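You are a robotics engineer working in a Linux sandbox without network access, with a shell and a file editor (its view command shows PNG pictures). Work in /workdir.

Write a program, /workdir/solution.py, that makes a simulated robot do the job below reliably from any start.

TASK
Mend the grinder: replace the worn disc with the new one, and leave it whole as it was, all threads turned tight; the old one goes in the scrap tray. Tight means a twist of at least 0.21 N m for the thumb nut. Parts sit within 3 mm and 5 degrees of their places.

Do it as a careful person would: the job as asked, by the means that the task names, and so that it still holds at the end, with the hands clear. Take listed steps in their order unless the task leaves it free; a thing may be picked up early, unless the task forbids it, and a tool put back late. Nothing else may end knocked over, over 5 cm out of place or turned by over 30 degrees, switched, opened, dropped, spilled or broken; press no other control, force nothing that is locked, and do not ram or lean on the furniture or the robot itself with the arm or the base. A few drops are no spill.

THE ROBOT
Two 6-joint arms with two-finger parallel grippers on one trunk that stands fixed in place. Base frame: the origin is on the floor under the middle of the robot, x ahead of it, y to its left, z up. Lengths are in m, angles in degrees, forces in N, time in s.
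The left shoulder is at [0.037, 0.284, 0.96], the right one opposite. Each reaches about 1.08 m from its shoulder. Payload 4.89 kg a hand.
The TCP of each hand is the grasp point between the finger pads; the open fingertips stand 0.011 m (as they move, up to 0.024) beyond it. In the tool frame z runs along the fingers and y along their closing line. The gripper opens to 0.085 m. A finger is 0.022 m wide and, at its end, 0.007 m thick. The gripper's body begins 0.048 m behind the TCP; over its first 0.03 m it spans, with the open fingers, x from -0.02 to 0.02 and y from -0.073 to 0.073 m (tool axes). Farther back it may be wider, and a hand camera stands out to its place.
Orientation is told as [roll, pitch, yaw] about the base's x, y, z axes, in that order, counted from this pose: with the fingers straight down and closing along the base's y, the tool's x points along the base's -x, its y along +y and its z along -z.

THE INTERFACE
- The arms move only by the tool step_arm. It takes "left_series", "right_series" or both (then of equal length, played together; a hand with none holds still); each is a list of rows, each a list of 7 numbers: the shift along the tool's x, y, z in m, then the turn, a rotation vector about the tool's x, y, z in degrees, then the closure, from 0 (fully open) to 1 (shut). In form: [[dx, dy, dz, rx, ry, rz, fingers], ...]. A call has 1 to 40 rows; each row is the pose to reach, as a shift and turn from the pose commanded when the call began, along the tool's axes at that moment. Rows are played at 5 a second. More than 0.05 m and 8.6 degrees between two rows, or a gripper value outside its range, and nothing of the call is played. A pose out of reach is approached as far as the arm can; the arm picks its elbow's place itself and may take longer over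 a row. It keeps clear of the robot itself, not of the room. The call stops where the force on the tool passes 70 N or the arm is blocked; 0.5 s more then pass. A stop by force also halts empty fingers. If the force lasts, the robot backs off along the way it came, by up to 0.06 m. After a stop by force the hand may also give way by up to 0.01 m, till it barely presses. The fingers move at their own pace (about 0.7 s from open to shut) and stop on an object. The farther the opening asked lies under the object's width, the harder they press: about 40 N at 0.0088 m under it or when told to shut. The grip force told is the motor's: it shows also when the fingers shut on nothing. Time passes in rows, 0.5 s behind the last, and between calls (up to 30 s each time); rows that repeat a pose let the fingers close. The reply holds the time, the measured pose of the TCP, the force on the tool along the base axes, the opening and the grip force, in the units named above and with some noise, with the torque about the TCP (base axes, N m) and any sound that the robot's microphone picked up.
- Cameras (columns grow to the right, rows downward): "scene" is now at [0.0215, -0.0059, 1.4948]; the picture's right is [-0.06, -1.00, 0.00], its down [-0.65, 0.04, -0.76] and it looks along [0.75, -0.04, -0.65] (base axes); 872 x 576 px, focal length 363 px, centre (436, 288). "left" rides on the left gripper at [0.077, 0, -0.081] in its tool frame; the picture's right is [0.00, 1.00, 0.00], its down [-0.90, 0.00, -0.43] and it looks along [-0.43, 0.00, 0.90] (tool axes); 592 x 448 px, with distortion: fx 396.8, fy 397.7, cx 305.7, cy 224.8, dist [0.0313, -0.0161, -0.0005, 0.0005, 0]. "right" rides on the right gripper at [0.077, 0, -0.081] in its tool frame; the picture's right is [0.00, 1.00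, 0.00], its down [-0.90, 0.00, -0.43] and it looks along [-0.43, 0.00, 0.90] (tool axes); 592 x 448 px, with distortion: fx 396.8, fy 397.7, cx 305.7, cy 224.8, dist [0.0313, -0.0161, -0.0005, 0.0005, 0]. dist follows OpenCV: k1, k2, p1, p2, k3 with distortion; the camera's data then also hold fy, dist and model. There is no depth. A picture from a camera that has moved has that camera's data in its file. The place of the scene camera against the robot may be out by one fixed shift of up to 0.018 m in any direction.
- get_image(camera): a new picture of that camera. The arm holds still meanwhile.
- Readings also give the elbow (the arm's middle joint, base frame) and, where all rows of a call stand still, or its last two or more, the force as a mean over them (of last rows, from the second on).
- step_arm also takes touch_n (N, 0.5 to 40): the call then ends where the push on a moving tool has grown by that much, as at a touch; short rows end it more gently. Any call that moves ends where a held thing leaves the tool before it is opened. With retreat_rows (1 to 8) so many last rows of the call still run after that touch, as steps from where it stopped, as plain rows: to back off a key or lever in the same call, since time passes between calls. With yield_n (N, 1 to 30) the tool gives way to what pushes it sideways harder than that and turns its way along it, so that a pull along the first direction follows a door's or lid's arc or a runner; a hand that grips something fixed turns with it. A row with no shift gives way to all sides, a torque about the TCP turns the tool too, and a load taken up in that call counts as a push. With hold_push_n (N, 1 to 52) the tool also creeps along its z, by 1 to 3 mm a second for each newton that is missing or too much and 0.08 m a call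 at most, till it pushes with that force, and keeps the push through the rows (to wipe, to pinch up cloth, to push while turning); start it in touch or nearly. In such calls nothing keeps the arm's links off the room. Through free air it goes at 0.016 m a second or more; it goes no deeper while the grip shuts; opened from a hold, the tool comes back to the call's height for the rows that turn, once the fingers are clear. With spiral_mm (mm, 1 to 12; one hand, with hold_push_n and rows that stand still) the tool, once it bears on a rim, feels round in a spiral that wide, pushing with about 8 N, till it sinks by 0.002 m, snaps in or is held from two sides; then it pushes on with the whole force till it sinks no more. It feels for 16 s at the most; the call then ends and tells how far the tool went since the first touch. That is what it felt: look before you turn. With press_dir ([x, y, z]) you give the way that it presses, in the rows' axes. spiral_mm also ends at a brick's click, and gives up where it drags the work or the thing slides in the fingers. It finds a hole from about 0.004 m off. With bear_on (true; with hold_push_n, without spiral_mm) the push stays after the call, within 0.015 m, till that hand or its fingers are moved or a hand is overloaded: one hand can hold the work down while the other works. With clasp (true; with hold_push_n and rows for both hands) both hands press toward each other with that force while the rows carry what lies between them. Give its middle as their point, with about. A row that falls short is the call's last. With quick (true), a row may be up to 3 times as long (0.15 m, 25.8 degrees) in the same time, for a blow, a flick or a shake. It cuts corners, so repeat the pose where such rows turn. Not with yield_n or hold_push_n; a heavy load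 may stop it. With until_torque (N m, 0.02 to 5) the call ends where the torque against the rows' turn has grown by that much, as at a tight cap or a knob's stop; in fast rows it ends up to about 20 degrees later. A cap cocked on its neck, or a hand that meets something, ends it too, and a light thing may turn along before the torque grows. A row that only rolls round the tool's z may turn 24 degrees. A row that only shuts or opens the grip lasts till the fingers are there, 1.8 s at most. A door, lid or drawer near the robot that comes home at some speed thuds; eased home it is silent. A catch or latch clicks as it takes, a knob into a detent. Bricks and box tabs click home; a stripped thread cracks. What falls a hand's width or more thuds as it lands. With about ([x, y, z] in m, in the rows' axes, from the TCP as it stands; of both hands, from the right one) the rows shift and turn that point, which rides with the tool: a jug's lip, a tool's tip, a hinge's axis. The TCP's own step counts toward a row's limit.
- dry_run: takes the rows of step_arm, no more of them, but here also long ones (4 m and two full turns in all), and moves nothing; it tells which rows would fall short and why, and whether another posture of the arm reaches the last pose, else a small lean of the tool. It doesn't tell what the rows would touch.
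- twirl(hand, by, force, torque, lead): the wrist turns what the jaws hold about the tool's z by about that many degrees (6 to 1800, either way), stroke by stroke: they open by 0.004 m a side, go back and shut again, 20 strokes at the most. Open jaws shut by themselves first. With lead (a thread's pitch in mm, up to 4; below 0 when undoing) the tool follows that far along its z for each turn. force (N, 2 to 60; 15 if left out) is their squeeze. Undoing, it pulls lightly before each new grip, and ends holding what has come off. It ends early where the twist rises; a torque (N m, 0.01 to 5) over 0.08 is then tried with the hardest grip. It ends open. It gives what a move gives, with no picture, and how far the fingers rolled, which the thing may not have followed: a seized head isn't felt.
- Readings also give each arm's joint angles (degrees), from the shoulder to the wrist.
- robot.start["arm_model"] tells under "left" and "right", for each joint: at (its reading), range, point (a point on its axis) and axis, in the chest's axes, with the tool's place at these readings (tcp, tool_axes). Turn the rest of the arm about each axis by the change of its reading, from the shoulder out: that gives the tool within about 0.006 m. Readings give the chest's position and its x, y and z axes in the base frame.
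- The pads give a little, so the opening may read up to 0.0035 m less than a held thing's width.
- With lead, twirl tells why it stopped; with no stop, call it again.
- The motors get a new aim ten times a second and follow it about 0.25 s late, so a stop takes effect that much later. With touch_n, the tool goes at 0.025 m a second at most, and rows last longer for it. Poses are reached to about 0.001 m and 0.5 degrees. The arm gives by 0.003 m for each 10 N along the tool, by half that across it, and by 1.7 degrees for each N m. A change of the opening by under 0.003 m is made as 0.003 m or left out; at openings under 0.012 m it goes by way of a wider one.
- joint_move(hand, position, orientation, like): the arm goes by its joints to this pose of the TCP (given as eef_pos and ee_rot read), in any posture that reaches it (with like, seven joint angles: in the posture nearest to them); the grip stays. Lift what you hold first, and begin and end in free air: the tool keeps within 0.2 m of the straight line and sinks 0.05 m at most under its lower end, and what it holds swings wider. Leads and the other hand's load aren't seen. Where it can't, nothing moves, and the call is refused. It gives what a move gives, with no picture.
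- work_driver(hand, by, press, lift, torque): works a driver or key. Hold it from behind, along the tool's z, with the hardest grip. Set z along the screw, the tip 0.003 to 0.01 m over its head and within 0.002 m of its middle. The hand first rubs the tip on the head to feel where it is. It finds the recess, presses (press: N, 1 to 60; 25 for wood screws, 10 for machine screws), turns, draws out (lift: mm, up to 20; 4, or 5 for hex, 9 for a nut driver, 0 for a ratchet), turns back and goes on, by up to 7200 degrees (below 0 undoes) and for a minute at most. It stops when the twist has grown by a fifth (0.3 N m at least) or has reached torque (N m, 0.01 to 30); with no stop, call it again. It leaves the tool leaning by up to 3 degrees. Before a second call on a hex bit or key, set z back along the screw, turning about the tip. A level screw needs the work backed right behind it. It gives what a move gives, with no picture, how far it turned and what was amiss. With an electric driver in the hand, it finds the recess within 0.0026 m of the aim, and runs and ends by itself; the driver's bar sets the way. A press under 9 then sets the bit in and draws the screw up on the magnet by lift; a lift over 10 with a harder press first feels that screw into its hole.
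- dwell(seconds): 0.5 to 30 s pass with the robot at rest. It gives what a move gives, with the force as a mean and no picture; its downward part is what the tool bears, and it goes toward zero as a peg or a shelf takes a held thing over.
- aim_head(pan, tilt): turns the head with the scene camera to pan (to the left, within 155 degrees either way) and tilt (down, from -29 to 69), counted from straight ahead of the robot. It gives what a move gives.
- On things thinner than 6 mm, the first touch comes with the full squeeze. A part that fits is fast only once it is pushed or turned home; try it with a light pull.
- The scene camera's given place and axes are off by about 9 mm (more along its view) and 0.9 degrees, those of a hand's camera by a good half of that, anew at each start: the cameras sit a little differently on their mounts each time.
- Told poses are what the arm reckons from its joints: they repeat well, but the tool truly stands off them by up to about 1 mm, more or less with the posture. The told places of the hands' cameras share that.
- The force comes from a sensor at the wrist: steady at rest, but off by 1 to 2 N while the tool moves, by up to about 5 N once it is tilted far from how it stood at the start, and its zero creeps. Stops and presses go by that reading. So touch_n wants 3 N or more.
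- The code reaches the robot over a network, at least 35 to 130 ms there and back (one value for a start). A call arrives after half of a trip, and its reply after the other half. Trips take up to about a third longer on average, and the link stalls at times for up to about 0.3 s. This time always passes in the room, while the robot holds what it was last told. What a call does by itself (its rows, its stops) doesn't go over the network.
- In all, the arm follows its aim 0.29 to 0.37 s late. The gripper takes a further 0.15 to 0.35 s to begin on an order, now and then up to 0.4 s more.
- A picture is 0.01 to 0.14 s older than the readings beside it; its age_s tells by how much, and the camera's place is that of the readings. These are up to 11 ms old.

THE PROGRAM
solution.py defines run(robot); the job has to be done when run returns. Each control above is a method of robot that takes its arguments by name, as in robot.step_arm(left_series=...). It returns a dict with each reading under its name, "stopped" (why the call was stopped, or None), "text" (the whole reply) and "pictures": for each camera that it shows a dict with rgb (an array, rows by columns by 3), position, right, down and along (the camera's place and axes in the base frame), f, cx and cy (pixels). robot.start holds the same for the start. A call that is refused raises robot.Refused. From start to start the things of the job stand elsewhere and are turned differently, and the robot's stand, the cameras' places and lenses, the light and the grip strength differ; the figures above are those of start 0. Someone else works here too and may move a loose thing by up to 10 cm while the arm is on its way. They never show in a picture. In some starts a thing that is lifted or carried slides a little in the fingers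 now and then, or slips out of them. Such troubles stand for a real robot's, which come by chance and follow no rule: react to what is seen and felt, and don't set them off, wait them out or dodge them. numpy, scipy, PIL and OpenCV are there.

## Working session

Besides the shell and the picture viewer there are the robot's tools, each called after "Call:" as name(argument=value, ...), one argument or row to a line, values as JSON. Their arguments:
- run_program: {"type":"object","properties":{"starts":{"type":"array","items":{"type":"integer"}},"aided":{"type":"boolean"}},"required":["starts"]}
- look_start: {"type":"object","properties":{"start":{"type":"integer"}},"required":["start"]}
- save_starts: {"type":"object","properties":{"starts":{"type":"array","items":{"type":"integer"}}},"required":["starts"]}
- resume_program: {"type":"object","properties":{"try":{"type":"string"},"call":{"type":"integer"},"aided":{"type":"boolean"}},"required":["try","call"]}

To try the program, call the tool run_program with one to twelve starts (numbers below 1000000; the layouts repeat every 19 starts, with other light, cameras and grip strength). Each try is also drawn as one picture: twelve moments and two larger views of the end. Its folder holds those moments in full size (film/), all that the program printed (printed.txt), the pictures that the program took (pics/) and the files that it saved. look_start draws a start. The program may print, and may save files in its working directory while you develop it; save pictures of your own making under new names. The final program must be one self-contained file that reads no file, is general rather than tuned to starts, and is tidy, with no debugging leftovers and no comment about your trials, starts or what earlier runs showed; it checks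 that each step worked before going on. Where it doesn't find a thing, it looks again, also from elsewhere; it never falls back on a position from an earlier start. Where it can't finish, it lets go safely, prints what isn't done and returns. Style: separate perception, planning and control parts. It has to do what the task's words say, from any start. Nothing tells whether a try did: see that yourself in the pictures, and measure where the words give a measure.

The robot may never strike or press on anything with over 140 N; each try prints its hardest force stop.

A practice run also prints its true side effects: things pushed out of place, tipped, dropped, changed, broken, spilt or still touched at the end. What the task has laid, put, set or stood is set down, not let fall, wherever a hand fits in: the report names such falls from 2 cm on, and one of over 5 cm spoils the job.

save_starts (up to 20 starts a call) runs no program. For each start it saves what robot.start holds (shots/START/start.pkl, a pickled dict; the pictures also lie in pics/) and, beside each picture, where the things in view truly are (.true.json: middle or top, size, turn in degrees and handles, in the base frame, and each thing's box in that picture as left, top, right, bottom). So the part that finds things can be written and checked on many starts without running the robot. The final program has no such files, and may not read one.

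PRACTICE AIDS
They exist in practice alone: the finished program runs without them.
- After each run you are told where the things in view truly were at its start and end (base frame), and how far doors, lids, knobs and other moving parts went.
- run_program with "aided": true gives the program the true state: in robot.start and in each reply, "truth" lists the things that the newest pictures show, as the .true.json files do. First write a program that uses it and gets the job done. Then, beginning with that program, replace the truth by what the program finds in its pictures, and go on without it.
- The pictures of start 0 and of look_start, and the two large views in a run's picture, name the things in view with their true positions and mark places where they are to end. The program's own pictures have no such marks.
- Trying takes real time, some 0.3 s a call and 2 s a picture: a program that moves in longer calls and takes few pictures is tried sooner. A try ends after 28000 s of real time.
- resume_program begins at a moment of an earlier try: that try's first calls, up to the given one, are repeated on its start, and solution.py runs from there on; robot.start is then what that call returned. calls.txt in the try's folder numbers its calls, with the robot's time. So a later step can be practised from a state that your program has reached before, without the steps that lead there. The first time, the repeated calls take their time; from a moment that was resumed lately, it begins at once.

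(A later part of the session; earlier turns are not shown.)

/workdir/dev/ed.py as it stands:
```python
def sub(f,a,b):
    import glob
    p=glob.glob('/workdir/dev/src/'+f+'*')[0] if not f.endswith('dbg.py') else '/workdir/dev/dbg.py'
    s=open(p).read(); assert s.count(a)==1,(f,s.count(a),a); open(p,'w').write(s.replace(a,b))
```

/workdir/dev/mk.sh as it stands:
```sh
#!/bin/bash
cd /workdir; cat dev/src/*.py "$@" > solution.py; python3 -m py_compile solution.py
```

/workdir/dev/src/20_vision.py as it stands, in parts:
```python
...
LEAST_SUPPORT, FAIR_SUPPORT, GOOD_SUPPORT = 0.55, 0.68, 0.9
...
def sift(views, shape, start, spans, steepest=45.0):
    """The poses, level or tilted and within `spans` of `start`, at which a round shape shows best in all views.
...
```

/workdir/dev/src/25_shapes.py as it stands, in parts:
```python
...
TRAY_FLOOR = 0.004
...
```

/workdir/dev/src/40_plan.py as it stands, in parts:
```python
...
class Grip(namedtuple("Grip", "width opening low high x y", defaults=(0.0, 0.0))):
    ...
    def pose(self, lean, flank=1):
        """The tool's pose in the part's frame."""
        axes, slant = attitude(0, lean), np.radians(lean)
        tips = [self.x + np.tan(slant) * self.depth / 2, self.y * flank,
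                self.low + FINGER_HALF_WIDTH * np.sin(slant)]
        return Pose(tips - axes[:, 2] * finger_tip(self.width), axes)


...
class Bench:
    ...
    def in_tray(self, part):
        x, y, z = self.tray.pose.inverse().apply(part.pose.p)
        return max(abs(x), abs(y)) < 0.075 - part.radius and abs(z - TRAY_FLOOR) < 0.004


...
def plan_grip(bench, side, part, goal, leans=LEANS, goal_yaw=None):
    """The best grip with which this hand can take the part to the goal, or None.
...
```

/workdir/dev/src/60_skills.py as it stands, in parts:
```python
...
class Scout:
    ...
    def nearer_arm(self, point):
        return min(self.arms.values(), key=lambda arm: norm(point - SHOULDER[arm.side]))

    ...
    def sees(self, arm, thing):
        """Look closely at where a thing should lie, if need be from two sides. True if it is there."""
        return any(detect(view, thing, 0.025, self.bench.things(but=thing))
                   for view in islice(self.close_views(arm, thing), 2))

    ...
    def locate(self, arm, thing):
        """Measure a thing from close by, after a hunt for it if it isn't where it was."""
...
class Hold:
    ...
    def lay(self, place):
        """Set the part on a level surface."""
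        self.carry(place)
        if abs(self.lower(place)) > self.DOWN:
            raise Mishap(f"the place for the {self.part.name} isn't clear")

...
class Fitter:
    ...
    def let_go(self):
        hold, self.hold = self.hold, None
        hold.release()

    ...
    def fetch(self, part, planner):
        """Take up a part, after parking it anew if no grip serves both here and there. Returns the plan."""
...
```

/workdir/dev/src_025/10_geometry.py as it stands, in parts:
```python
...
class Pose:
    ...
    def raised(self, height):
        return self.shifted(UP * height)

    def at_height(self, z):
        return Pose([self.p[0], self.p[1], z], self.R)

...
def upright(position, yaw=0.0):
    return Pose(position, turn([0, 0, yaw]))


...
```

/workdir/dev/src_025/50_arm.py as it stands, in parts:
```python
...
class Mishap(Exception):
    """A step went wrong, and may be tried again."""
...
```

```bash
cd /workdir && sed -n 300,620p dev/src/60_* && cat dev/dbg.py dev/inject.py dev/lg.sh
```

```text
            if norm((self.part.pose.p - self.origin.p)[:2]) > 0.005:
                self.lift()
                (self.seat if self.origin.p[2] > self.bench.table + 0.01 else self.lay)(self.origin)
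                return
        except Mishap as mishap:
            print(f"It can't be put back: {mishap}.")
        if self.firm:
            self.arm.touches(self.arm.aim.at_height(self.bench.table))
            self.part.pose = self.arm.pose * self.held

    def note_fall(self):
        """Reckon where the part fell: back into its seat, or a little behind where the hand has stopped."""
        bench, part = self.bench, self.part
        if bench.over_seat(part, within=0.02):
            part.pose = bench.grinder.pose * part.seat
        else:
            back = self.origin.p - part.pose.p
            part.pose = part.pose.shifted(back * 0.05 / max(norm(back), 0.05)).at_height(bench.table)
            part.lost = True

    def abandon(self):
        """After a mishap, set down what is still held, and open the fingers."""
        arm, part = self.arm, self.part
        if self.firm:
            self.put_back()
        if arm.closure == 1 and not self.firm:
            self.note_fall()
        self.release()
        arm.roll(-arm.wrist)


# ---------------------------------------------------------------------------
# Control: the thread
# ---------------------------------------------------------------------------

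class Thread:
    """Turns the thumb nut on the spindle, stroke by stroke; `seat` is where the nut sits when tight."""

    STROKE, LAST_STROKE = 288, 200
    TIGHT, TIGHT_ENOUGH = 0.35, 0.27

    def __init__(self, hold, seat):
        self.hold, self.arm, self.nut, self.seat = hold, hold.arm, hold.part, seat

    def regrip(self, wrist):
        """Let go of the nut, turn the wrist to this angle, see how high the nut is, and take it again.
        Returns the twist that is read with open fingers."""
        hold, arm, nut = self.hold, self.arm, self.nut
        arm.open(nut.grip.opening)
        arm.roll(wrist - arm.wrist)
        hold.held = nut.grip.pose(0).inverse()
        nut.pose = upright([*self.seat.p[:2], max(nut.pose.p[2], self.seat.p[2])], arm.aim.yaw + 180)
        arm.travel(hold.tool_at(nut.pose))
        zero = arm.twist
        fit([arm.look()], [nut], [Unknown(nut, [0.0003, 0.0003, 0.002, 0, 0, 0])], reaches=(5, 3, 2, 1.5))
        height = nut.pose.p[2]
        arm.shut()
        hold.check()
        nut.pose = nut.pose.at_height(height)
        return zero

    def stroke(self, angle, **options):
        """Take a new grip and turn the nut (above 0: on). True if the whole stroke was made."""
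        self.regrip(-angle / 2)
        whole = self.arm.roll(angle, PITCH, **options)
        self.nut.pose = self.nut.pose.raised(-PITCH * (self.arm.wrist + angle / 2) / 360)
        return whole

    def is_free(self):
        """Try the held nut with a light pull."""
        return not self.arm.touches(self.arm.aim.raised(0.005), force=6.0, pace=0.0025)

    def unscrew(self):
        """Turn the nut off; it stays in the fingers."""
        for _ in range(18):
            self.stroke(-self.STROKE)
            if self.is_free():
                self.arm.roll(-self.arm.wrist)
                return
        raise Stuck("the thumb nut won't come off")

    def start(self):
        """Turn the nut, which rests on the spindle's end, about the spindle till its thread has taken."""
        arm, axis = self.arm, Pose(self.seat.p)
        arm.move(*(axis * upright(-UP * (0.001 + PITCH * turned / 360), -turned) * axis.inverse() * arm.aim
                   for turned in np.arange(0, self.STROKE / 2 - arm.wrist, 8)))
        self.hold.check()
        if self.is_free():
            raise Mishap("the thumb nut's thread didn't take")

    def screw_down(self):
        """Run the nut down, slowly where it is nearly home, and turn it tight."""
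        for _ in range(24):
            far = self.nut.pose.p[2] - self.seat.p[2] > 0.002
            angle, pace = (self.STROKE, 24) if far else (self.LAST_STROKE, 5)
            if not self.stroke(angle, pace=pace, until_torque=0.12) and self.tighten():
                return
        raise Stuck("the thumb nut won't go tight")

    def tighten(self):
        """Turn the nut in small steps, reading the twist after each. True once it is tight."""
        zero, most = self.regrip(-60.0), 0.0
        for _ in range(50):
            self.arm.roll(1.2 if most > 0.08 else 2.5, PITCH)
            most = max(most, self.arm.twist - zero)
            if most > self.TIGHT:
                break
        print(f"The thumb nut took a twist of {most:.2f} N m.")
        return most > self.TIGHT_ENOUGH


# ---------------------------------------------------------------------------
# Control: the steps of the job
# ---------------------------------------------------------------------------

class Fitter:
    """Takes parts off and puts them on, trying again where a step goes wrong."""

    TRIES = 6

    def __init__(self, robot):
        self.bench = Bench()
        self.scout = Scout(robot, self.bench)
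        self.arms = self.scout.arms
        self.hold = None

    @property
    def sides(self):
        """Both sides, that of the hand nearer to the grinder first."""
        return sorted(self.arms, key=lambda side: norm(self.bench.grinder.pose.p - SHOULDER[side]))

    def seat_of(self, part, side):
        """The part's place on the grinder, as this hand has measured it."""
        return self.scout.grinder_poses[side] * part.seat

    def persist(self, step, *arguments):
        """Do a step; after a mishap, free the hand, take stock of the table and begin the step anew."""
        trouble = None
        for _ in range(self.TRIES):
            try:
                if trouble:
                    print(f"Trying again: {trouble}.")
                    self.free_hand()
                    self.scout.take_stock()
                return step(*arguments)
            except Mishap as mishap:
                trouble = mishap
        raise Stuck(str(trouble))

    def free_hand(self):
        hold, self.hold = self.hold, None
        if hold:
            hold.abandon()

    def let_go(self):
        hold, self.hold = self.hold, None
        hold.release()

    def choose(self, part, planner):
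        """Find the part, and the best plan that `planner` gives for either hand, or None."""
        sides = self.sides[:1] if part is self.bench.nut else self.sides
        measured = []
        while True:
            plan = min(filter(None, map(planner, sides)), default=None,
                       key=lambda plan: plan.cost + 4 * (plan.side != sides[0]))
            arm = self.arms[plan.side] if plan else self.scout.nearer_arm(part.pose.p)
            if arm in measured:
                return plan
            self.scout.locate(arm, part)
            measured.append(arm)

    def pick(self, part, plan):
        """Take up a part as planned."""
        if not plan:
            raise Mishap(f"there is no grip on the {part.name}")
        bench, arm = self.bench, self.arms[plan.side]
        hold = Hold(bench, arm, part, plan.held)
        arm.open(part.grip.opening)
        self.scout.go(arm, hold.tool_at(part.pose * Pose(UP * (part.grip.depth + 0.012))))
        if not is_there(arm.look(), part, bench.things(but=part)):
            part.lost = True
            raise Mishap(f"the {part.name} has been moved")
        self.hold = hold
        if arm.touches(hold.tool_at(part.pose)):
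            raise Mishap(f"the fingers met something on their way to the {part.name}")
        if part is bench.nut and bench.over_seat(part):
            Thread(hold, self.seat_of(part, arm.side)).unscrew()
        else:
            arm.shut()
        hold.measure()
        hold.lift()

    def fetch(self, part, planner):
        """Take up a part, after parking it anew if no grip serves both here and there. Returns the plan."""
        plan = self.choose(part, planner)
        if not plan:
            self.park(part)
            plan = self.choose(part, planner)
        self.pick(part, plan)
        return plan

    def park(self, part):
        """Set a part down on a bare place of the table."""
        bench = self.bench

        def planner(side):
            place = parking_place(bench, side, part)
            return place and plan_grip(bench, side, part, place)

        plan = self.choose(part, planner)
        self.pick(part, plan)
        self.hold.lay(plan.goal)
        part.pose = upright(part.pose.p, part.pose.yaw).at_height(bench.table)
        self.let_go()
        if not self.scout.sees(self.arms[plan.side], part):
            part.lost = True
            raise Mishap(f"the {part.name} isn't where it was set down")

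    def take_off(self, part):
        """See to it that a part of the grinder lies on the table."""
        if not self.bench.lies_free(part):
            self.park(part)

    def scrap(self, part):
        """See to it that a part lies in the scrap tray."""
        bench, scout = self.bench, self.scout
        arm = scout.nearer_arm(bench.tray.pose.p)
        scout.locate(arm, bench.tray)
        if bench.in_tray(part) and scout.sees(arm, part) and bench.in_tray(part):
            return
        plan = self.fetch(part, lambda side: plan_grip(bench, side, part, bench.tray.pose.raised(TRAY_FLOOR)))
        self.hold.lay(plan.goal)
        part.pose = upright(part.pose.p).at_height(plan.goal.p[2])
        self.let_go()
        if not (scout.sees(arm, bench.tray) and scout.sees(arm, part) and bench.in_tray(part)):
            raise Mishap(f"the {part.name} isn't in the tray")

    def sits_in_place(self, part, side):
        """Look from three sides whether a part sits in its place."""
        seat = self.seat_of(part, side) * part.sag
        if not self.scout.examine(self.arms[side], part):
            return False
        off = seat.inverse() * part.pose
        return max(norm(off.p), part.radius * np.radians(off.tilt)) < 0.0028

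    def mount(self, part):
        """See to it that a part sits in its place on the grinder."""
        if self.bench.over_seat(part) and self.sits_in_place(part, self.sides[0]):
            return
        plan = self.fetch(part, lambda side: plan_grip(self.bench, side, part, self.seat_of(part, side)))
        self.hold.seat(plan.goal)
        self.let_go()
        if not self.sits_in_place(part, plan.side):
            raise Mishap(f"the {part.name} doesn't sit in its place")

    def screw_on(self):
        """Put the nut on and turn it tight."""
        side, nut = self.sides[0], self.bench.nut
        seat = self.seat_of(nut, side)
        plan = self.fetch(nut, lambda side: plan_grip(self.bench, side, nut, seat.raised(THREAD), (0,), 90.0))
        self.hold.seat(plan.goal)
        thread = Thread(self.hold, seat)
        thread.start()
        thread.screw_down()
        self.let_go()
        if not self.sits_in_place(nut, side):
            raise Mishap("the thumb nut doesn't sit in its place")

    def true_up(self):
        """With the guard off, measure the spindle exactly."""
        near, far = self.sides
        self.scout.feel_height(self.arms[near])
        for side in (far, near):
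            self.scout.study_spindle(self.arms[side])
        for part in (self.bench.worn, self.bench.washer, self.bench.nut):
            part.pose = self.seat_of(part, near)

    def stand_clear(self):
        self.free_hand()
        for arm in self.arms.values():
            self.scout.go_home(arm)


# ---------------------------------------------------------------------------
# The job
# ---------------------------------------------------------------------------

def run(robot):
    fitter = Fitter(robot)
    bench = fitter.bench
    steps = [
        ("find the grinder, the new disc and the tray", fitter.scout.survey),
        ("take the drip feeder off", fitter.take_off, bench.feeder),
        ("take the splash guard off", fitter.take_off, bench.guard),
        ("measure the spindle", fitter.true_up),
        ("take the thumb nut off", fitter.take_off, bench.nut),
        ("take the clamp washer off", fitter.take_off, bench.washer),
        ("lay the worn disc in the scrap tray", fitter.scrap, bench.worn),
        ("put the new disc on", fitter.mount, bench.new),
        ("put the clamp washer on", fitter.mount, bench.washer),
        ("screw the thumb nut tight", fitter.screw_on),
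        ("put the splash guard on", fitter.mount, bench.guard),
        ("put the drip feeder on", fitter.mount, bench.feeder),
        ("make sure that the worn disc is still in the tray", fitter.scrap, bench.worn),
    ]
    for index, (_, *step) in enumerate(steps):
        try:
            fitter.persist(*step)
        except (Stuck, robot.Refused) as trouble:
            print(f"Stopped: {trouble}. Not done: {'; '.join(left[0] for left in steps[index:])}.")
            break
    else:
        print("The grinder is whole again with the new disc, and the worn one is in the scrap tray.")
    try:
        fitter.stand_clear()
    except (Mishap, robot.Refused) as trouble:
        print(f"The hands aren't clear: {trouble}.")


# ===== development hooks (not part of the program) =====
import pickle, traceback, time as _time
np.set_printoptions(precision=1,suppress=True,linewidth=200)
_LOG=open('log.txt','w'); _S=dict(n=0,t=0,truth={},calls=0)
def log(*a):
    print('%6.1f #%d'%(_S['t'],_S['calls']),*a,file=_LOG); _LOG.flush()
def save(view,name,reply=None):
    P=dict(png=cv2.imencode('.png',view.rgb)[1],position=view.told.p,right=view.told.R[:,0],down=view.told.R[:,1],along=view.told.R[:,2],f=view.focal[0],fy=view.focal[1],cx=view.centre[0],cy=view.centre[1],dist=view.dist)
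    pickle.dump(dict(P=P,p=None if view.tool is None else view.tool.p,R=None if view.tool is None else view.tool.R,gap=view.gap,mount=(view.mount.error.p,view.mount.error.R,view.mount.known),truth=list(_S['truth'].values())),open(name+'.pkl','wb'))
class _Spy:
    def __init__(s,r): s.r=r; s.start=r.start; s.Refused=r.Refused
    def __getattr__(s,k):
        f=getattr(s.r,k)
        def g(**kw):
            r=f(**kw); _S['calls']+=1; _S['t']=r.get('time',_S['t'])
            if k=='get_image': _S['truth']={t['name']:t for t in r.get('truth',[])}
            if k=='step_arm':
                side='left' if 'left_series' in kw else 'right'
                extra=[l for l in r['text'].split('\n') if not l.startswith(('left_','right_','left joints','right joints','time','chest','head','stopped in'))]
                rows=kw[side+'_series']
                if len(rows)==1 and 1<rows[0][5]<3 and rows[0][6]==1: log('   twist',r[side+'_ft_torque'][2])
                if r['stopped'] or extra: log('   .',side,np.array(r[side+'_eef_pos'])*1e3,'gap',r[side+'_finger_gap'],'F',r[side+'_ft_force'],{a:b for a,b in kw.items() if 'series' not in a and a!='press_dir'},(r['stopped'] or '').replace('the force on the tool changed by as much as was asked','touch')[11:110],extra or '')
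            return r
        return g
def true_foot(body):
    t=_S['truth'].get(body.name)
    if not t: return None
    c=np.array(t['centre'],float); h={'drip feeder':0.0305,'splash guard':0.02,'thumb nut':0.009,'clamp washer':0.0045,'scrap tray':0.014}.get(body.name,0.012)
    off=np.array([0.0195,-0.005,h]) if body.name=='drip feeder' else np.array([0,0,h])
    return c-body.pose.R@off,t
def cmp(body):
    s='%s p%s yaw %.1f tilt %.1f s%.2f'%(body.name,body.pose.p*1e3,body.pose.yaw,body.pose.tilt,body.support)
    tf=true_foot(body)
    if tf: s+=' | err %s true yaw %s tilt %s'%((body.pose.p-tf[0])*1e3,tf[1]['yaw'],tf[1].get('tilt'))
    return s
_vi=View.__init__
def _view_init(s,*a,**k):
    _vi(s,*a,**k); _S['n']+=1; s.n=_S['n']; save(s,'v%03d'%s.n)
View.__init__=_view_init
_search=search
def search(view,body,*a,**k):
    r=_search(view,body,*a,**k); _S['score']=r; return r
_detect=detect
def detect(view,body,*a,**k):
    t=_time.process_time(); r=_detect(view,body,*a,**k)
    if body.name: log('  detect v%d'%view.n,r,'score %.2f'%_S['score'],cmp(body),'%.1fs'%(_time.process_time()-t))
    return r
_mh=measure_held
def measure_held(view,part,*a):
    b=part.pose; t=_time.process_time(); r=_mh(view,part,*a); d=b.inverse()*part.pose
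    log('  held v%d'%view.n,part.support>=LEAST_SUPPORT,cmp(part),'change',d.p*1e3,turn_vector(d.R),'%.1fs'%(_time.process_time()-t))
def alltruth(scout):
    for cam in ('scene',*[k for k,a in scout.arms.items() if norm(a.aim.p-a.home.p)>0.02]):
        scout.robot.get_image(camera=cam)
        log('   TRUTH',cam,'; '.join('%s %s y%s t%s'%(k,np.round(np.array(t.get('centre',t.get('top')))*1e3).astype(int).tolist(),t.get('yaw'),t.get('tilt')) for k,t in _S['truth'].items()))
def _wrap(cls,name,after=None):
    f=getattr(cls,name)
    def g(s,*a,**k):
        log(name,*[getattr(x,'name',None) or getattr(x,'side',None) or (x.p*1e3 if isinstance(x,Pose) else x if isinstance(x,(int,float,str)) else '') for x in a])
        try: r=f(s,*a,**k)
        except Mishap as e:
            log('  MISHAP in',name,e)
            if name in ('park','scrap','mount','screw_on'): alltruth(s.scout)
            e.args=(e.args[0],)
            raise
        if after: log('  ->',after(s,r,*a))
        return r
    setattr(cls,name,g)
_m=lambda s,r,arm,*a:'mount %s %s grinder %s yaw %.2f'%(arm.mount.error.p*1e3,np.round(turn_vector(arm.mount.error.R),2).tolist(),s.bench.grinder.pose.p*1e3,s.bench.grinder.pose.yaw)
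_wrap(Scout,'study_whole',lambda s,r,arm:_m(s,r,arm)+' supp %.2f %.2f %.2f'%(s.bench.guard.support,s.bench.nut.support,s.bench.feeder.support))
_wrap(Scout,'study_spindle',_m); _wrap(Scout,'feel_height',_m); _wrap(Scout,'hunt')
for _n in ('park','scrap','mount','screw_on','free_hand'): _wrap(Fitter,_n)
_wrap(Thread,'tighten'); _wrap(Hold,'put_back')
_wrap(Fitter,'sits_in_place',lambda s,r,part,side:'%s off %s'%(r,(part.pose.p-(s.seat_of(part,side)*part.sag).p)*1e3))
_wrap(Fitter,'choose',lambda s,r,*a:r and '%s lean %.0f yaw %.0f goal %s yaw %.0f'%(r.side,180-r.held.tilt,wrap((a[0].pose*r.held.inverse()).yaw+180),r.goal.p*1e3,r.goal.yaw))
_rg=Thread.regrip
def _regrip(s,*a):
    r=_rg(s,*a); log('  regrip',cmp(s.nut),'zero',r); return r
Thread.regrip=_regrip
_ma=measure_askew
def measure_askew(views,body,*a):
    t=_time.process_time(); r=_ma(views,body,*a); log('  askew v%d'%(views[0].n if views else -1),r,cmp(body),len(views),'%.1fs'%(_time.process_time()-t)); return r
_wrap(Hold,'lower',lambda s,r,*a:'high %.1f'%(r*1e3)); _wrap(Hold,'seat',lambda s,r,*a:cmp(s.part))
_run=run
def run(robot):
    try: _run(_Spy(robot))
    except Exception: print(traceback.format_exc()[-900:]); log(traceback.format_exc())


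# ===== development only: let parts fall in mid-carry to exercise the recovery =====
import random as _random
_SALT=2; _PROB=0.5; _ONLY=None
_I=dict(rng=None,armed=None,seen=set())
_carry=Hold.carry
def _carry_inj(s,place):
    if _I['rng'] is None: _I['rng']=_random.Random(int(s.arm.robot.start['pictures']['scene']['rgb'].sum())+_SALT)
    key=(s.part.name,bool(place.p[2]>s.bench.table+0.02))
    if key not in _I['seen'] and (_ONLY is None or key in _ONLY):
        _I['seen'].add(key)
        if _I['rng'].random()<(_PROB if key!=('drip feeder',False) else 0.15): _I['armed']=s
    return _carry(s,place)
Hold.carry=_carry_inj
_play=Arm.play
def _play_inj(s,steps,**o):
    hold=_I['armed']
    if hold is None: return _play(s,steps,**o)
    _I['armed']=None
    n=len(steps); k=_I['rng'].randrange(0,max(1,n-2 if _I['rng'].random()<0.5 else min(n-2,7)))
    op=1-hold.part.grip.opening/MAX_GAP
    rows=[[*map(float,st),1.0 if i<k else op] for i,st in enumerate(steps[:k+3])]
    s.read(s.robot.step_arm(**{s.side+'_series':rows}))
    s.aim=s.aim.nudged(steps[:k+3][-1])
    log('INJECT',hold.part.name,'row',k,'of',n,(s.aim*hold.held).p*1e3)
    s.shut()
    return False
Arm.play=_play_inj
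_tg=Thread.tighten
def _tighten_probe(s):
    r=_tg(s)
    if 0:
        _I['probed']=True
        zero=s.regrip(0.0); out=[]
        for _ in range(22):
            s.arm.roll(-1.0,PITCH); out.append(round(s.arm.twist-zero,2))
        log('LOOSEN',out)
        return False
    return r
Thread.tighten=_tighten_probe
#!/bin/bash
sed -e 's/; the commanded pose now lies.*//' -e 's/ true yaw/ T/' -e "s/{'touch_n': /{t/" "$1/log.txt" | cut -c1-${2:-190}
```

```bash
cd /workdir && cat > /tmp/fix1.py <<'EOF'
import sys
sys.path.insert(0,'dev')
from ed import sub
sub('20','''LEAST_SUPPORT, FAIR_SUPPORT, GOOD_SUPPORT = 0.55, 0.68, 0.9
''','''LEAST_SUPPORT, FAIR_SUPPORT, GOOD_SUPPORT = 0.55, 0.68, 0.9
STEEPEST = 45.0
''')
sub('20','def sift(views, shape, start, spans, steepest=45.0):','def sift(views, shape, start, spans):')
sub('20','np.r_[spans, steepest, steepest]','np.r_[spans, STEEPEST, STEEPEST]')
sub('30','''    if body.support < LEAST_SUPPORT:
        body.pose = before
    return body.support >= LEAST_SUPPORT
''','''    if body.support < LEAST_SUPPORT or body.pose.tilt > STEEPEST + 5:
        body.pose, body.support = before, 0.0
    return body.support > 0
''')
sub('60','''    def scrap(self, part):
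        """See to it that a part lies in the scrap tray."""
        bench, scout = self.bench, self.scout
        arm = scout.nearer_arm(bench.tray.pose.p)
        scout.locate(arm, bench.tray)
        if bench.in_tray(part) and scout.sees(arm, part) and bench.in_tray(part):
            return
        plan = self.fetch(part, lambda side: plan_grip(bench, side, part, bench.tray.pose.raised(TRAY_FLOOR)))
        self.hold.lay(plan.goal)
        part.pose = upright(part.pose.p).at_height(plan.goal.p[2])
        self.let_go()
        if not (scout.sees(arm, bench.tray) and scout.sees(arm, part) and bench.in_tray(part)):
            raise Mishap(f"the {part.name} isn't in the tray")
''','''    def lies_in_tray(self, part):
        """Look whether a part lies in the scrap tray."""
        bench, scout = self.bench, self.scout
        arm = scout.nearer_arm(bench.tray.pose.p)
        scout.locate(arm, bench.tray)
        return scout.sees(arm, part) and bench.in_tray(part)

    def scrap(self, part):
        """Lay a part in the scrap tray."""
        bench = self.bench
        self.scout.locate(self.scout.nearer_arm(bench.tray.pose.p), bench.tray)
        plan = self.fetch(part, lambda side: plan_grip(bench, side, part, bench.tray.pose.raised(TRAY_FLOOR)))
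        self.hold.lay(plan.goal)
        part.pose = upright(part.pose.p).at_height(plan.goal.p[2])
        self.let_go()
        if not self.lies_in_tray(part):
            raise Mishap(f"the {part.name} isn't in the tray")

    def keep_scrapped(self, part):
        """See to it that a part still lies in the scrap tray."""
        if not self.lies_in_tray(part):
            self.scrap(part)
''')
sub('60','''("make sure that the worn disc is still in the tray", fitter.scrap, bench.worn)''','''("make sure that the worn disc is still in the tray", fitter.keep_scrapped, bench.worn)''')
EOF
python3 /tmp/fix1.py && dev/mk.sh && cat /tmp/s2.py | head -40; cat dev/data.py | head -60; cat dev/drops.py; cat dev/mis.sh
```

```text
exec(open('/workdir/dev/data.py').read())
from multiprocessing import Pool
cv2.setNumThreads(1)
def one(a):
    name,f,p,yaw,tilt=a
    b=Bench(); P={p.name:p for p in (b.worn,b.new,b.washer,b.nut,b.guard,b.feeder)}; part=P[name]
    n=int(f[-7:-4]); vs=[loadview(f[:-7]+'%03d.pkl'%k) for k in (n,n+1,n+2)]
    b.grinder.pose=upright(p-part.seat.p); part.pose=upright(p+[0.001,-0.001,0.002],yaw); t=time.time()
    r=measure_askew(vs,part,[b.grinder],(0.025,0.025,0.03))
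    return name,f[14:],r,part.support,(part.pose.p-p)*1e3,part.pose.tilt,time.time()-t
A=[(n,*c) for n in ('new disc','clamp washer','thumb nut','splash guard','drip feeder') for c in cases('askew',n,['024','026']) if c[1][2]>0.8 and abs(c[1][0]-0.85)<0.055 and abs(c[1][1])<0.11 and c[3]<3]
print(len(A),os.cpu_count())
R=Pool(os.cpu_count()).map(one,A)
for n in dict.fromkeys(r[0] for r in R):
    S=[r for r in R if r[0]==n]
    print(n,len(S),'ok',sum(r[2] for r in S),'supp',np.round(sorted(r[3] for r in S)[:4],2).tolist(),'err',np.sort([norm(r[4]) for r in S])[-4:],'tilt',np.sort([r[5] for r in S])[-4:],'t %.1f'%np.mean([r[6] for r in S]))
    for r in S:
        if not r[2] or norm(r[4])>2.5: print('   ',r)
exec(open('/workdir/dev/core.py').read().replace('__file__','"/workdir/dev/core.py"'))
import re,sys,time
sys.path.insert(0,'/workdir/dev'); from mont import mont
np.set_printoptions(precision=1,suppress=True,linewidth=200)
num=lambda s:np.array(s.split(),float)
H={'drip feeder':0.0305,'splash guard':0.02,'thumb nut':0.009,'clamp washer':0.0045,'scrap tray':0.014}
def cases(kind,name,runs):
    for f in sorted(sum([glob.glob(f'/workdir/runs/{a}_start*/log.txt') for a in runs],[])):
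        dz=0
        for l in open(f):
            m=re.search(r'-> mount .* grinder \[(.*?)\]',l)
            if m: dz=num(m[1])[2]/1e3-.802
            m=re.search(kind+r' v(\d+) (\w+) (?:score \S+ )?'+name+r' p\[(.*?)\] yaw (\S+) tilt (\S+) s(\S+) \| err \[(.*?)\] true yaw (\S+) tilt (\S+)',l)
            if m:
                p=(num(m[3])-num(m[7]))/1e3
                if name=='clamp washer' and abs(p[2]-.8265)<1e-4: p[2]=.826
                if name=='clamp washer' and abs(p[2]-.7395)<1e-4: p[2]=.74
                yield f[:-7]+'v%03d.pkl'%int(m[1]),p+[0,0,dz],float(m[4]),float(m[9]) if m[9]!='None' else 0
import sys,re,glob
for r in sorted(glob.glob('runs/%s_*'%sys.argv[1]),key=lambda s:int(s.split('start')[1])):
    L=open(r+'/log.txt').read().split('\n')
    for i,l in enumerate(L):
        if 'INJECT' in l or 'left the tool' in l:
            if 'INJECT' in l:
                m=re.search(r'^ *([\d.]+) #(\d+) INJECT (\w+ \w+) (row.*)',l); name=m.group(3); head=' '.join(m.group(1,2,3,4))
            else:
                name=[re.search(r'(?:True|False) (\w+ \w+)',x).group(1) for x in L[:i] if 'held v' in x][-1]; head=l[:12]+' REAL '+name
            t=[re.search(name+r' (\[.*?\] y\S+ t[^;]*)',x) for x in L[i:i+9] if 'TRUTH' in x]
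            t=[x.group(1) for x in t if x]
            print(r[5:].replace('start',''),head,'=>',t[-1] if t else '?')
        if 'LOOSEN' in l: print('     ',l[14:])
#!/bin/bash
# context of the first N mishaps of a run
dev/lg.sh runs/$1 ${4:-210} | grep -v "TRUTH scene\| free_hand\| lower \| seat \| pick \|regrip\|twist" | awk '/MISHAP/{if(m)next; m=1; print; next} {m=0; print}' | grep -B${2:-4} -A1 -m ${3:-2} MISHAP
```

```bash
cd /workdir && python3 -m pyflakes solution.py 2>/dev/null; awk 'length>120' solution.py | wc -l; grep -c "" solution.py; grep -n "_Spy\|INJECT" solution.py | head -2; cp solution.py dev/cand_028.py; rm -rf dev/src_028; cp -r dev/src dev/src_028; df -h /workdir | tail -1
```

```text
0
1656
/dev/vda        252G  7.2G   74G   9% /
```

Call:
run_program(
  starts=[200,201,202,203,204,205,206,207,208,209,210,211],
)

```text
start 200: the program ran to its end; ended at 851 s after 427 calls; force stops 0; side effects: none; picture: runs/028_start200/film.png
truly, at the start (base frame, m): new disc middle [0.829, 0.187, 0.752], turned -32.0 degrees; clamp washer middle [0.8, 0.0, 0.831], turned -90.0 degrees; splash guard middle [0.8, 0.0, 0.822], turned -90.0 degrees; drip feeder middle [0.865, -0.005, 0.89], turned -90.0 degrees; thumb nut middle [0.8, 0.0, 0.844], turned -90.0 degrees; worn disc middle [0.8, 0.0, 0.814], turned -90.0 degrees; lap scrap top [0.773, -0.22, 0.744], turned -77.0 degrees; scrap tray middle [0.773, -0.22, 0.754], turned -77.0 degrees
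truly, at the end (base frame, m): new disc middle [0.8, -0.001, 0.814], turned -31.0 degrees; clamp washer middle [0.8, -0.001, 0.831], turned -90.0 degrees; splash guard middle [0.8, -0.001, 0.822], turned -90.0 degrees; drip feeder middle [0.865, -0.005, 0.89], turned -90.0 degrees; thumb nut middle [0.8, 0.0, 0.844], turned -15.0 degrees; worn disc middle [0.773, -0.22, 0.756], turned -75.0 degrees; lap scrap top [0.773, -0.22, 0.744], turned -77.0 degrees
The thumb nut took a twist of 0.36 N m.
The grinder is whole again with the new disc, and the worn one is in the scrap tray.

start 201: the program ran to its end; ended at 870 s after 423 calls; force stops 0; side effects: none; picture: runs/028_start201/film.png
truly, at the start (base frame, m): new disc middle [0.849, 0.294, 0.752], turned 49.0 degrees; clamp washer middle [0.8, -0.05, 0.831], turned -90.0 degrees; splash guard middle [0.8, -0.05, 0.822], turned -90.0 degrees; drip feeder middle [0.865, -0.055, 0.89], turned -90.0 degrees; thumb nut middle [0.8, -0.05, 0.844], turned -90.0 degrees; worn disc middle [0.8, -0.05, 0.814], turned -90.0 degrees; lap scrap top [0.852, -0.322, 0.744], turned -105.0 degrees
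truly, at the end (base frame, m): new disc middle [0.8, -0.051, 0.814], turned 49.0 degrees; clamp washer middle [0.8, -0.05, 0.831], turned -90.0 degrees; splash guard middle [0.801, -0.05, 0.822], turned -92.0 degrees; drip feeder middle [0.865, -0.056, 0.89], turned -90.0 degrees; thumb nut middle [0.8, -0.05, 0.844], turned -14.0 degrees; worn disc middle [0.852, -0.322, 0.756], turned -105.0 degrees; lap scrap top [0.852, -0.322, 0.744], turned -105.0 degrees
The thumb nut took a twist of 0.36 N m.
The grinder is whole again with the new disc, and the worn one is in the scrap tray.

start 202: the program ran to its end; ended at 819 s after 422 calls; force stops 0; side effects: none; picture: runs/028_start202/film.png
truly, at the start (base frame, m): new disc middle [0.761, 0.145, 0.752], turned 39.0 degrees; clamp washer middle [0.8, -0.05, 0.831], turned -90.0 degrees; splash guard middle [0.8, -0.05, 0.822], turned -90.0 degrees; drip feeder middle [0.865, -0.055, 0.89], turned -90.0 degrees; thumb nut middle [0.8, -0.05, 0.844], turned -90.0 degrees; worn disc middle [0.8, -0.05, 0.814], turned -90.0 degrees; lap scrap top [0.744, -0.246, 0.744], turned -89.0 degrees; scrap tray middle [0.744, -0.246, 0.754], turned -89.0 degrees
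truly, at the end (base frame, m): new disc middle [0.8, -0.05, 0.814], turned 39.0 degrees; clamp washer middle [0.8, -0.05, 0.831], turned -86.0 degrees; splash guard middle [0.801, -0.05, 0.822], turned -91.0 degrees; drip feeder middle [0.865, -0.055, 0.89], turned -90.0 degrees; thumb nut middle [0.8, -0.05, 0.844], turned -15.0 degrees; worn disc middle [0.745, -0.246, 0.756], turned -90.0 degrees; lap scrap top [0.744, -0.246, 0.744], turned -89.0 degrees
The thumb nut took a twist of 0.36 N m.
The grinder is whole again with the new disc, and the worn one is in the scrap tray.

start 203: the program ran to its end; ended at 889 s after 426 calls; force stops 0; side effects: none; picture: runs/028_start203/film.png
truly, at the start (base frame, m): new disc middle [0.786, 0.321, 0.752], turned -39.0 degrees; clamp washer middle [0.8, 0.1, 0.831], turned -90.0 degrees; splash guard middle [0.8, 0.1, 0.822], turned -90.0 degrees; drip feeder middle [0.865, 0.095, 0.89], turned -90.0 degrees; thumb nut middle [0.8, 0.1, 0.844], turned -90.0 degrees; worn disc middle [0.8, 0.1, 0.814], turned -90.0 degrees; lap scrap top [0.734, -0.144, 0.744], turned -82.0 degrees; scrap tray middle [0.734, -0.144, 0.754], turned -82.0 degrees
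truly, at the end (base frame, m): new disc middle [0.8, 0.1, 0.814], turned -39.0 degrees; clamp washer middle [0.8, 0.1, 0.831], turned -96.0 degrees; splash guard middle [0.8, 0.1, 0.822], turned -91.0 degrees; drip feeder middle [0.865, 0.095, 0.89], turned -90.0 degrees; thumb nut middle [0.8, 0.1, 0.844], turned 18.0 degrees; worn disc middle [0.734, -0.143, 0.756], turned -90.0 degrees; lap scrap top [0.734, -0.144, 0.744], turned -82.0 degrees
Trying again: the thumb nut has been moved.
The thumb nut took a twist of 0.38 N m.
The grinder is whole again with the new disc, and the worn one is in the scrap tray.

start 204: the program ran to its end; ended at 1021 s after 489 calls; force stops 0; side effects: none; picture: runs/028_start204/film.png
truly, at the start (base frame, m): new disc middle [0.803, 0.165, 0.752], turned 157.0 degrees; clamp washer middle [0.8, 0.0, 0.831], turned -90.0 degrees; splash guard middle [0.8, 0.0, 0.822], turned -90.0 degrees; drip feeder middle [0.865, -0.005, 0.89], turned -90.0 degrees; thumb nut middle [0.8, 0.0, 0.844], turned -90.0 degrees; worn disc middle [0.8, 0.0, 0.814], turned -90.0 degrees; lap scrap top [0.837, -0.269, 0.744], turned -89.0 degrees
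truly, at the end (base frame, m): new disc middle [0.8, 0.0, 0.814], turned 157.0 degrees; clamp washer middle [0.8, 0.0, 0.831], turned -90.0 degrees; splash guard middle [0.8, 0.0, 0.822], turned -89.0 degrees; drip feeder middle [0.865, -0.005, 0.89], turned -90.0 degrees; thumb nut middle [0.8, 0.0, 0.844], turned -16.0 degrees; worn disc middle [0.838, -0.27, 0.756], turned -90.0 degrees; lap scrap top [0.837, -0.269, 0.744], turned -89.0 degrees
Trying again: the worn disc isn't in the fingers.
The thumb nut took a twist of 0.38 N m.
Trying again: the drip feeder isn't in the fingers.
The grinder is whole again with the new disc, and the worn one is in the scrap tray.

start 205: the program ran to its end; ended at 904 s after 423 calls; force stops 0; side effects: none; picture: runs/028_start205/film.png
truly, at the start (base frame, m): new disc middle [0.822, 0.213, 0.752], turned 8.0 degrees; clamp washer middle [0.8, -0.05, 0.831], turned -90.0 degrees; splash guard middle [0.8, -0.05, 0.822], turned -90.0 degrees; drip feeder middle [0.865, -0.055, 0.89], turned -90.0 degrees; thumb nut middle [0.8, -0.05, 0.844], turned -90.0 degrees; worn disc middle [0.8, -0.05, 0.814], turned -90.0 degrees; lap scrap top [0.79, -0.296, 0.744], turned -83.0 degrees; scrap tray middle [0.79, -0.296, 0.754], turned -83.0 degrees
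truly, at the end (base frame, m): new disc middle [0.8, -0.05, 0.814], turned 10.0 degrees; clamp washer middle [0.8, -0.05, 0.831], turned -90.0 degrees; splash guard middle [0.8, -0.05, 0.822], turned -91.0 degrees; drip feeder middle [0.865, -0.055, 0.89], turned -90.0 degrees; thumb nut middle [0.8, -0.05, 0.844], turned -14.0 degrees; worn disc middle [0.791, -0.296, 0.756], turned -90.0 degrees; lap scrap top [0.79, -0.296, 0.744], turned -83.0 degrees
The thumb nut took a twist of 0.39 N m.
The grinder is whole again with the new disc, and the worn one is in the scrap tray.

start 206: the program ran to its end; ended at 916 s after 444 calls; force stops 0; side effects: none; picture: runs/028_start206/film.png
truly, at the start (base frame, m): new disc middle [0.738, 0.263, 0.752], turned 172.0 degrees; clamp washer middle [0.8, 0.0, 0.831], turned -90.0 degrees; splash guard middle [0.8, 0.0, 0.822], turned -90.0 degrees; drip feeder middle [0.865, -0.005, 0.89], turned -90.0 degrees; thumb nut middle [0.8, 0.0, 0.844], turned -90.0 degrees; worn disc middle [0.8, 0.0, 0.814], turned -90.0 degrees; lap scrap top [0.829, -0.279, 0.744], turned -75.0 degrees; scrap tray middle [0.829, -0.279, 0.754], turned -75.0 degrees
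truly, at the end (base frame, m): new disc middle [0.8, 0.0, 0.814], turned 171.0 degrees; clamp washer middle [0.8, 0.0, 0.831], turned -81.0 degrees; splash guard middle [0.8, 0.0, 0.822], turned -95.0 degrees; drip feeder middle [0.865, -0.005, 0.89], turned -90.0 degrees; thumb nut middle [0.8, 0.0, 0.844], turned -15.0 degrees; worn disc middle [0.828, -0.279, 0.756], turned -67.0 degrees; lap scrap top [0.829, -0.279, 0.744], turned -75.0 degrees
Trying again: the clamp washer has been moved.
The thumb nut took a twist of 0.36 N m.
The grinder is whole again with the new disc, and the worn one is in the scrap tray.

start 207: the program ran to its end; ended at 822 s after 397 calls; force stops 0; side effects: none; picture: runs/028_start207/film.png
truly, at the start (base frame, m): new disc middle [0.948, 0.338, 0.752], turned 155.0 degrees; clamp washer middle [0.8, 0.1, 0.831], turned -90.0 degrees; splash guard middle [0.8, 0.1, 0.822], turned -90.0 degrees; drip feeder middle [0.865, 0.095, 0.89], turned -90.0 degrees; thumb nut middle [0.8, 0.1, 0.844], turned -90.0 degrees; worn disc middle [0.8, 0.1, 0.814], turned -90.0 degrees; lap scrap top [0.747, -0.132, 0.744], turned -101.0 degrees; scrap tray middle [0.747, -0.132, 0.754], turned -101.0 degrees
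truly, at the end (base frame, m): new disc middle [0.8, 0.1, 0.814], turned 158.0 degrees; clamp washer middle [0.8, 0.1, 0.831], turned -90.0 degrees; splash guard middle [0.8, 0.1, 0.822], turned -90.0 degrees; drip feeder middle [0.865, 0.095, 0.89], turned -90.0 degrees; thumb nut middle [0.8, 0.1, 0.844], turned 23.0 degrees; worn disc middle [0.748, -0.131, 0.756], turned -105.0 degrees; lap scrap top [0.747, -0.132, 0.744], turned -101.0 degrees
The thumb nut took a twist of 0.36 N m.
The grinder is whole again with the new disc, and the worn one is in the scrap tray.

start 208: the program ran to its end; ended at 864 s after 428 calls; force stops 0; side effects: none; picture: runs/028_start208/film.png
truly, at the start (base frame, m): new disc middle [0.75, 0.291, 0.752], turned -101.0 degrees; clamp washer middle [0.8, 0.0, 0.831], turned -90.0 degrees; splash guard middle [0.8, 0.0, 0.822], turned -90.0 degrees; drip feeder middle [0.865, -0.005, 0.89], turned -90.0 degrees; thumb nut middle [0.8, 0.0, 0.844], turned -90.0 degrees; worn disc middle [0.8, 0.0, 0.814], turned -90.0 degrees; lap scrap top [0.818, -0.249, 0.744], turned -87.0 degrees
truly, at the end (base frame, m): new disc middle [0.8, 0.0, 0.814], turned -113.0 degrees; clamp washer middle [0.8, 0.0, 0.831], turned -87.0 degrees; splash guard middle [0.801, 0.0, 0.822], turned -90.0 degrees; drip feeder middle [0.865, -0.006, 0.89], turned -90.0 degrees; thumb nut middle [0.8, 0.0, 0.844], turned 31.0 degrees; worn disc middle [0.819, -0.249, 0.756], turned -90.0 degrees; lap scrap top [0.818, -0.249, 0.744], turned -87.0 degrees
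The thumb nut took a twist of 0.36 N m.
The grinder is whole again with the new disc, and the worn one is in the scrap tray.

start 209: the program ran to its end; ended at 845 s after 417 calls; force stops 0; side effects: none; picture: runs/028_start209/film.png
truly, at the start (base frame, m): new disc middle [0.762, 0.191, 0.752], turned 129.0 degrees; clamp washer middle [0.8, 0.0, 0.831], turned -90.0 degrees; splash guard middle [0.8, 0.0, 0.822], turned -90.0 degrees; drip feeder middle [0.865, -0.005, 0.89], turned -90.0 degrees; thumb nut middle [0.8, 0.0, 0.844], turned -90.0 degrees; worn disc middle [0.8, 0.0, 0.814], turned -90.0 degrees; lap scrap top [0.774, -0.21, 0.744], turned -105.0 degrees; scrap tray middle [0.774, -0.21, 0.754], turned -105.0 degrees
truly, at the end (base frame, m): new disc middle [0.801, 0.0, 0.814], turned 128.0 degrees; clamp washer middle [0.8, 0.0, 0.831], turned -90.0 degrees; splash guard middle [0.801, 0.0, 0.822], turned -91.0 degrees; drip feeder middle [0.865, -0.005, 0.89], turned -90.0 degrees; thumb nut middle [0.8, 0.0, 0.844], turned 27.0 degrees; worn disc middle [0.774, -0.209, 0.756], turned -105.0 degrees; lap scrap top [0.774, -0.21, 0.744], turned -105.0 degrees
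The thumb nut took a twist of 0.41 N m.
The grinder is whole again with the new disc, and the worn one is in the scrap tray.

start 210: the program ran to its end; ended at 868 s after 421 calls; force stops 0; side effects: none; picture: runs/028_start210/film.png
truly, at the start (base frame, m): new disc middle [0.852, 0.293, 0.752], turned 137.0 degrees; clamp washer middle [0.85, 0.1, 0.831], turned -90.0 degrees; splash guard middle [0.85, 0.1, 0.822], turned -90.0 degrees; drip feeder middle [0.915, 0.095, 0.89], turned -90.0 degrees; thumb nut middle [0.85, 0.1, 0.844], turned -90.0 degrees; worn disc middle [0.85, 0.1, 0.814], turned -90.0 degrees; lap scrap top [0.866, -0.145, 0.744], turned -100.0 degrees
truly, at the end (base frame, m): new disc middle [0.85, 0.1, 0.814], turned 137.0 degrees; clamp washer middle [0.85, 0.1, 0.831], turned -90.0 degrees; splash guard middle [0.85, 0.1, 0.822], turned -91.0 degrees; drip feeder middle [0.915, 0.095, 0.89], turned -90.0 degrees; thumb nut middle [0.85, 0.1, 0.844], turned 24.0 degrees; worn disc middle [0.866, -0.144, 0.756], turned -104.0 degrees; lap scrap top [0.866, -0.145, 0.744], turned -100.0 degrees
Trying again: the new disc has been moved.
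The thumb nut took a twist of 0.39 N m.
The grinder is whole again with the new disc, and the worn one is in the scrap tray.

start 211: the program ran to its end; ended at 853 s after 395 calls; force stops 0; side effects: none; picture: runs/028_start211/film.png
truly, at the start (base frame, m): new disc middle [0.919, 0.297, 0.752], turned 93.0 degrees; clamp washer middle [0.85, 0.1, 0.831], turned -90.0 degrees; splash guard middle [0.85, 0.1, 0.822], turned -90.0 degrees; drip feeder middle [0.915, 0.095, 0.89], turned -90.0 degrees; thumb nut middle [0.85, 0.1, 0.844], turned -90.0 degrees; worn disc middle [0.85, 0.1, 0.814], turned -90.0 degrees; lap scrap top [0.804, -0.114, 0.744], turned -83.0 degrees; scrap tray middle [0.804, -0.114, 0.754], turned -83.0 degrees
truly, at the end (base frame, m): new disc middle [0.85, 0.1, 0.814], turned 93.0 degrees; clamp washer middle [0.85, 0.1, 0.831], turned -90.0 degrees; splash guard middle [0.849, 0.1, 0.822], turned -91.0 degrees; drip feeder middle [0.915, 0.095, 0.89], turned -90.0 degrees; thumb nut middle [0.85, 0.1, 0.844], turned 21.0 degrees; worn disc middle [0.805, -0.113, 0.756], turned -90.0 degrees; lap scrap top [0.804, -0.114, 0.744], turned -83.0 degrees
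The thumb nut took a twist of 0.51 N m.
The grinder is whole again with the new disc, and the worn one is in the scrap tray.
```

View /workdir/runs/028_start204/film.png

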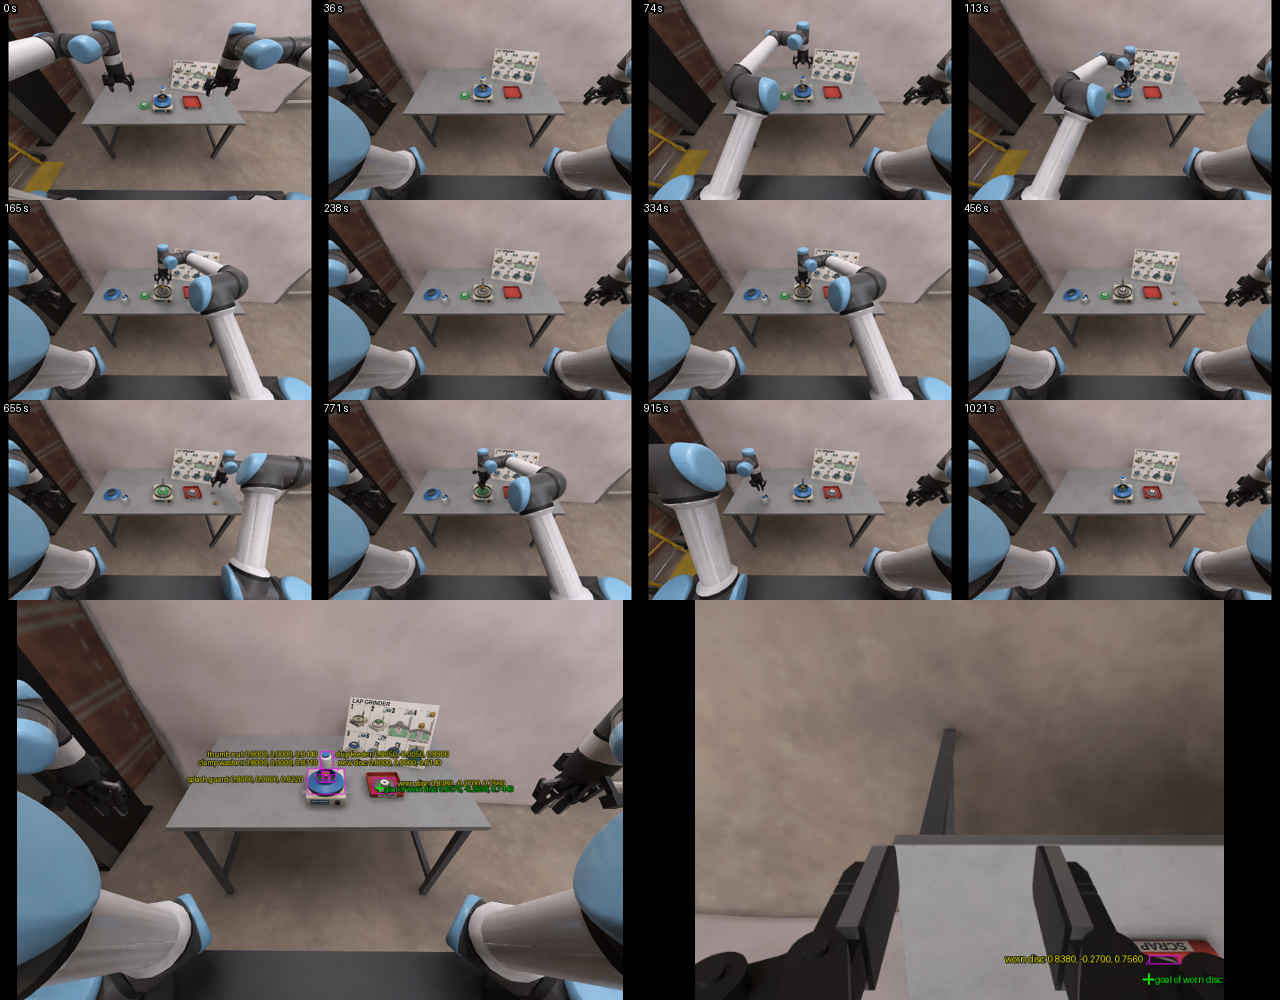

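```bash
cd /workdir && cp solution.py dev/banked_028.py && ls runs/028_start204 && head -5 runs/028_start204/calls.txt | cut -c1-250 && grep -n -i "left the\|slip\|thud" runs/028_start*/calls.txt | cut -c1-300 | head
```

```text
calls.txt
film
film.png
pics
printed.txt
solution.py
1 3.3 s step_arm
2 6.2 s step_arm
3 7.3 s aim_head
4 7.3 s get_image
5 13.0 s step_arm
```

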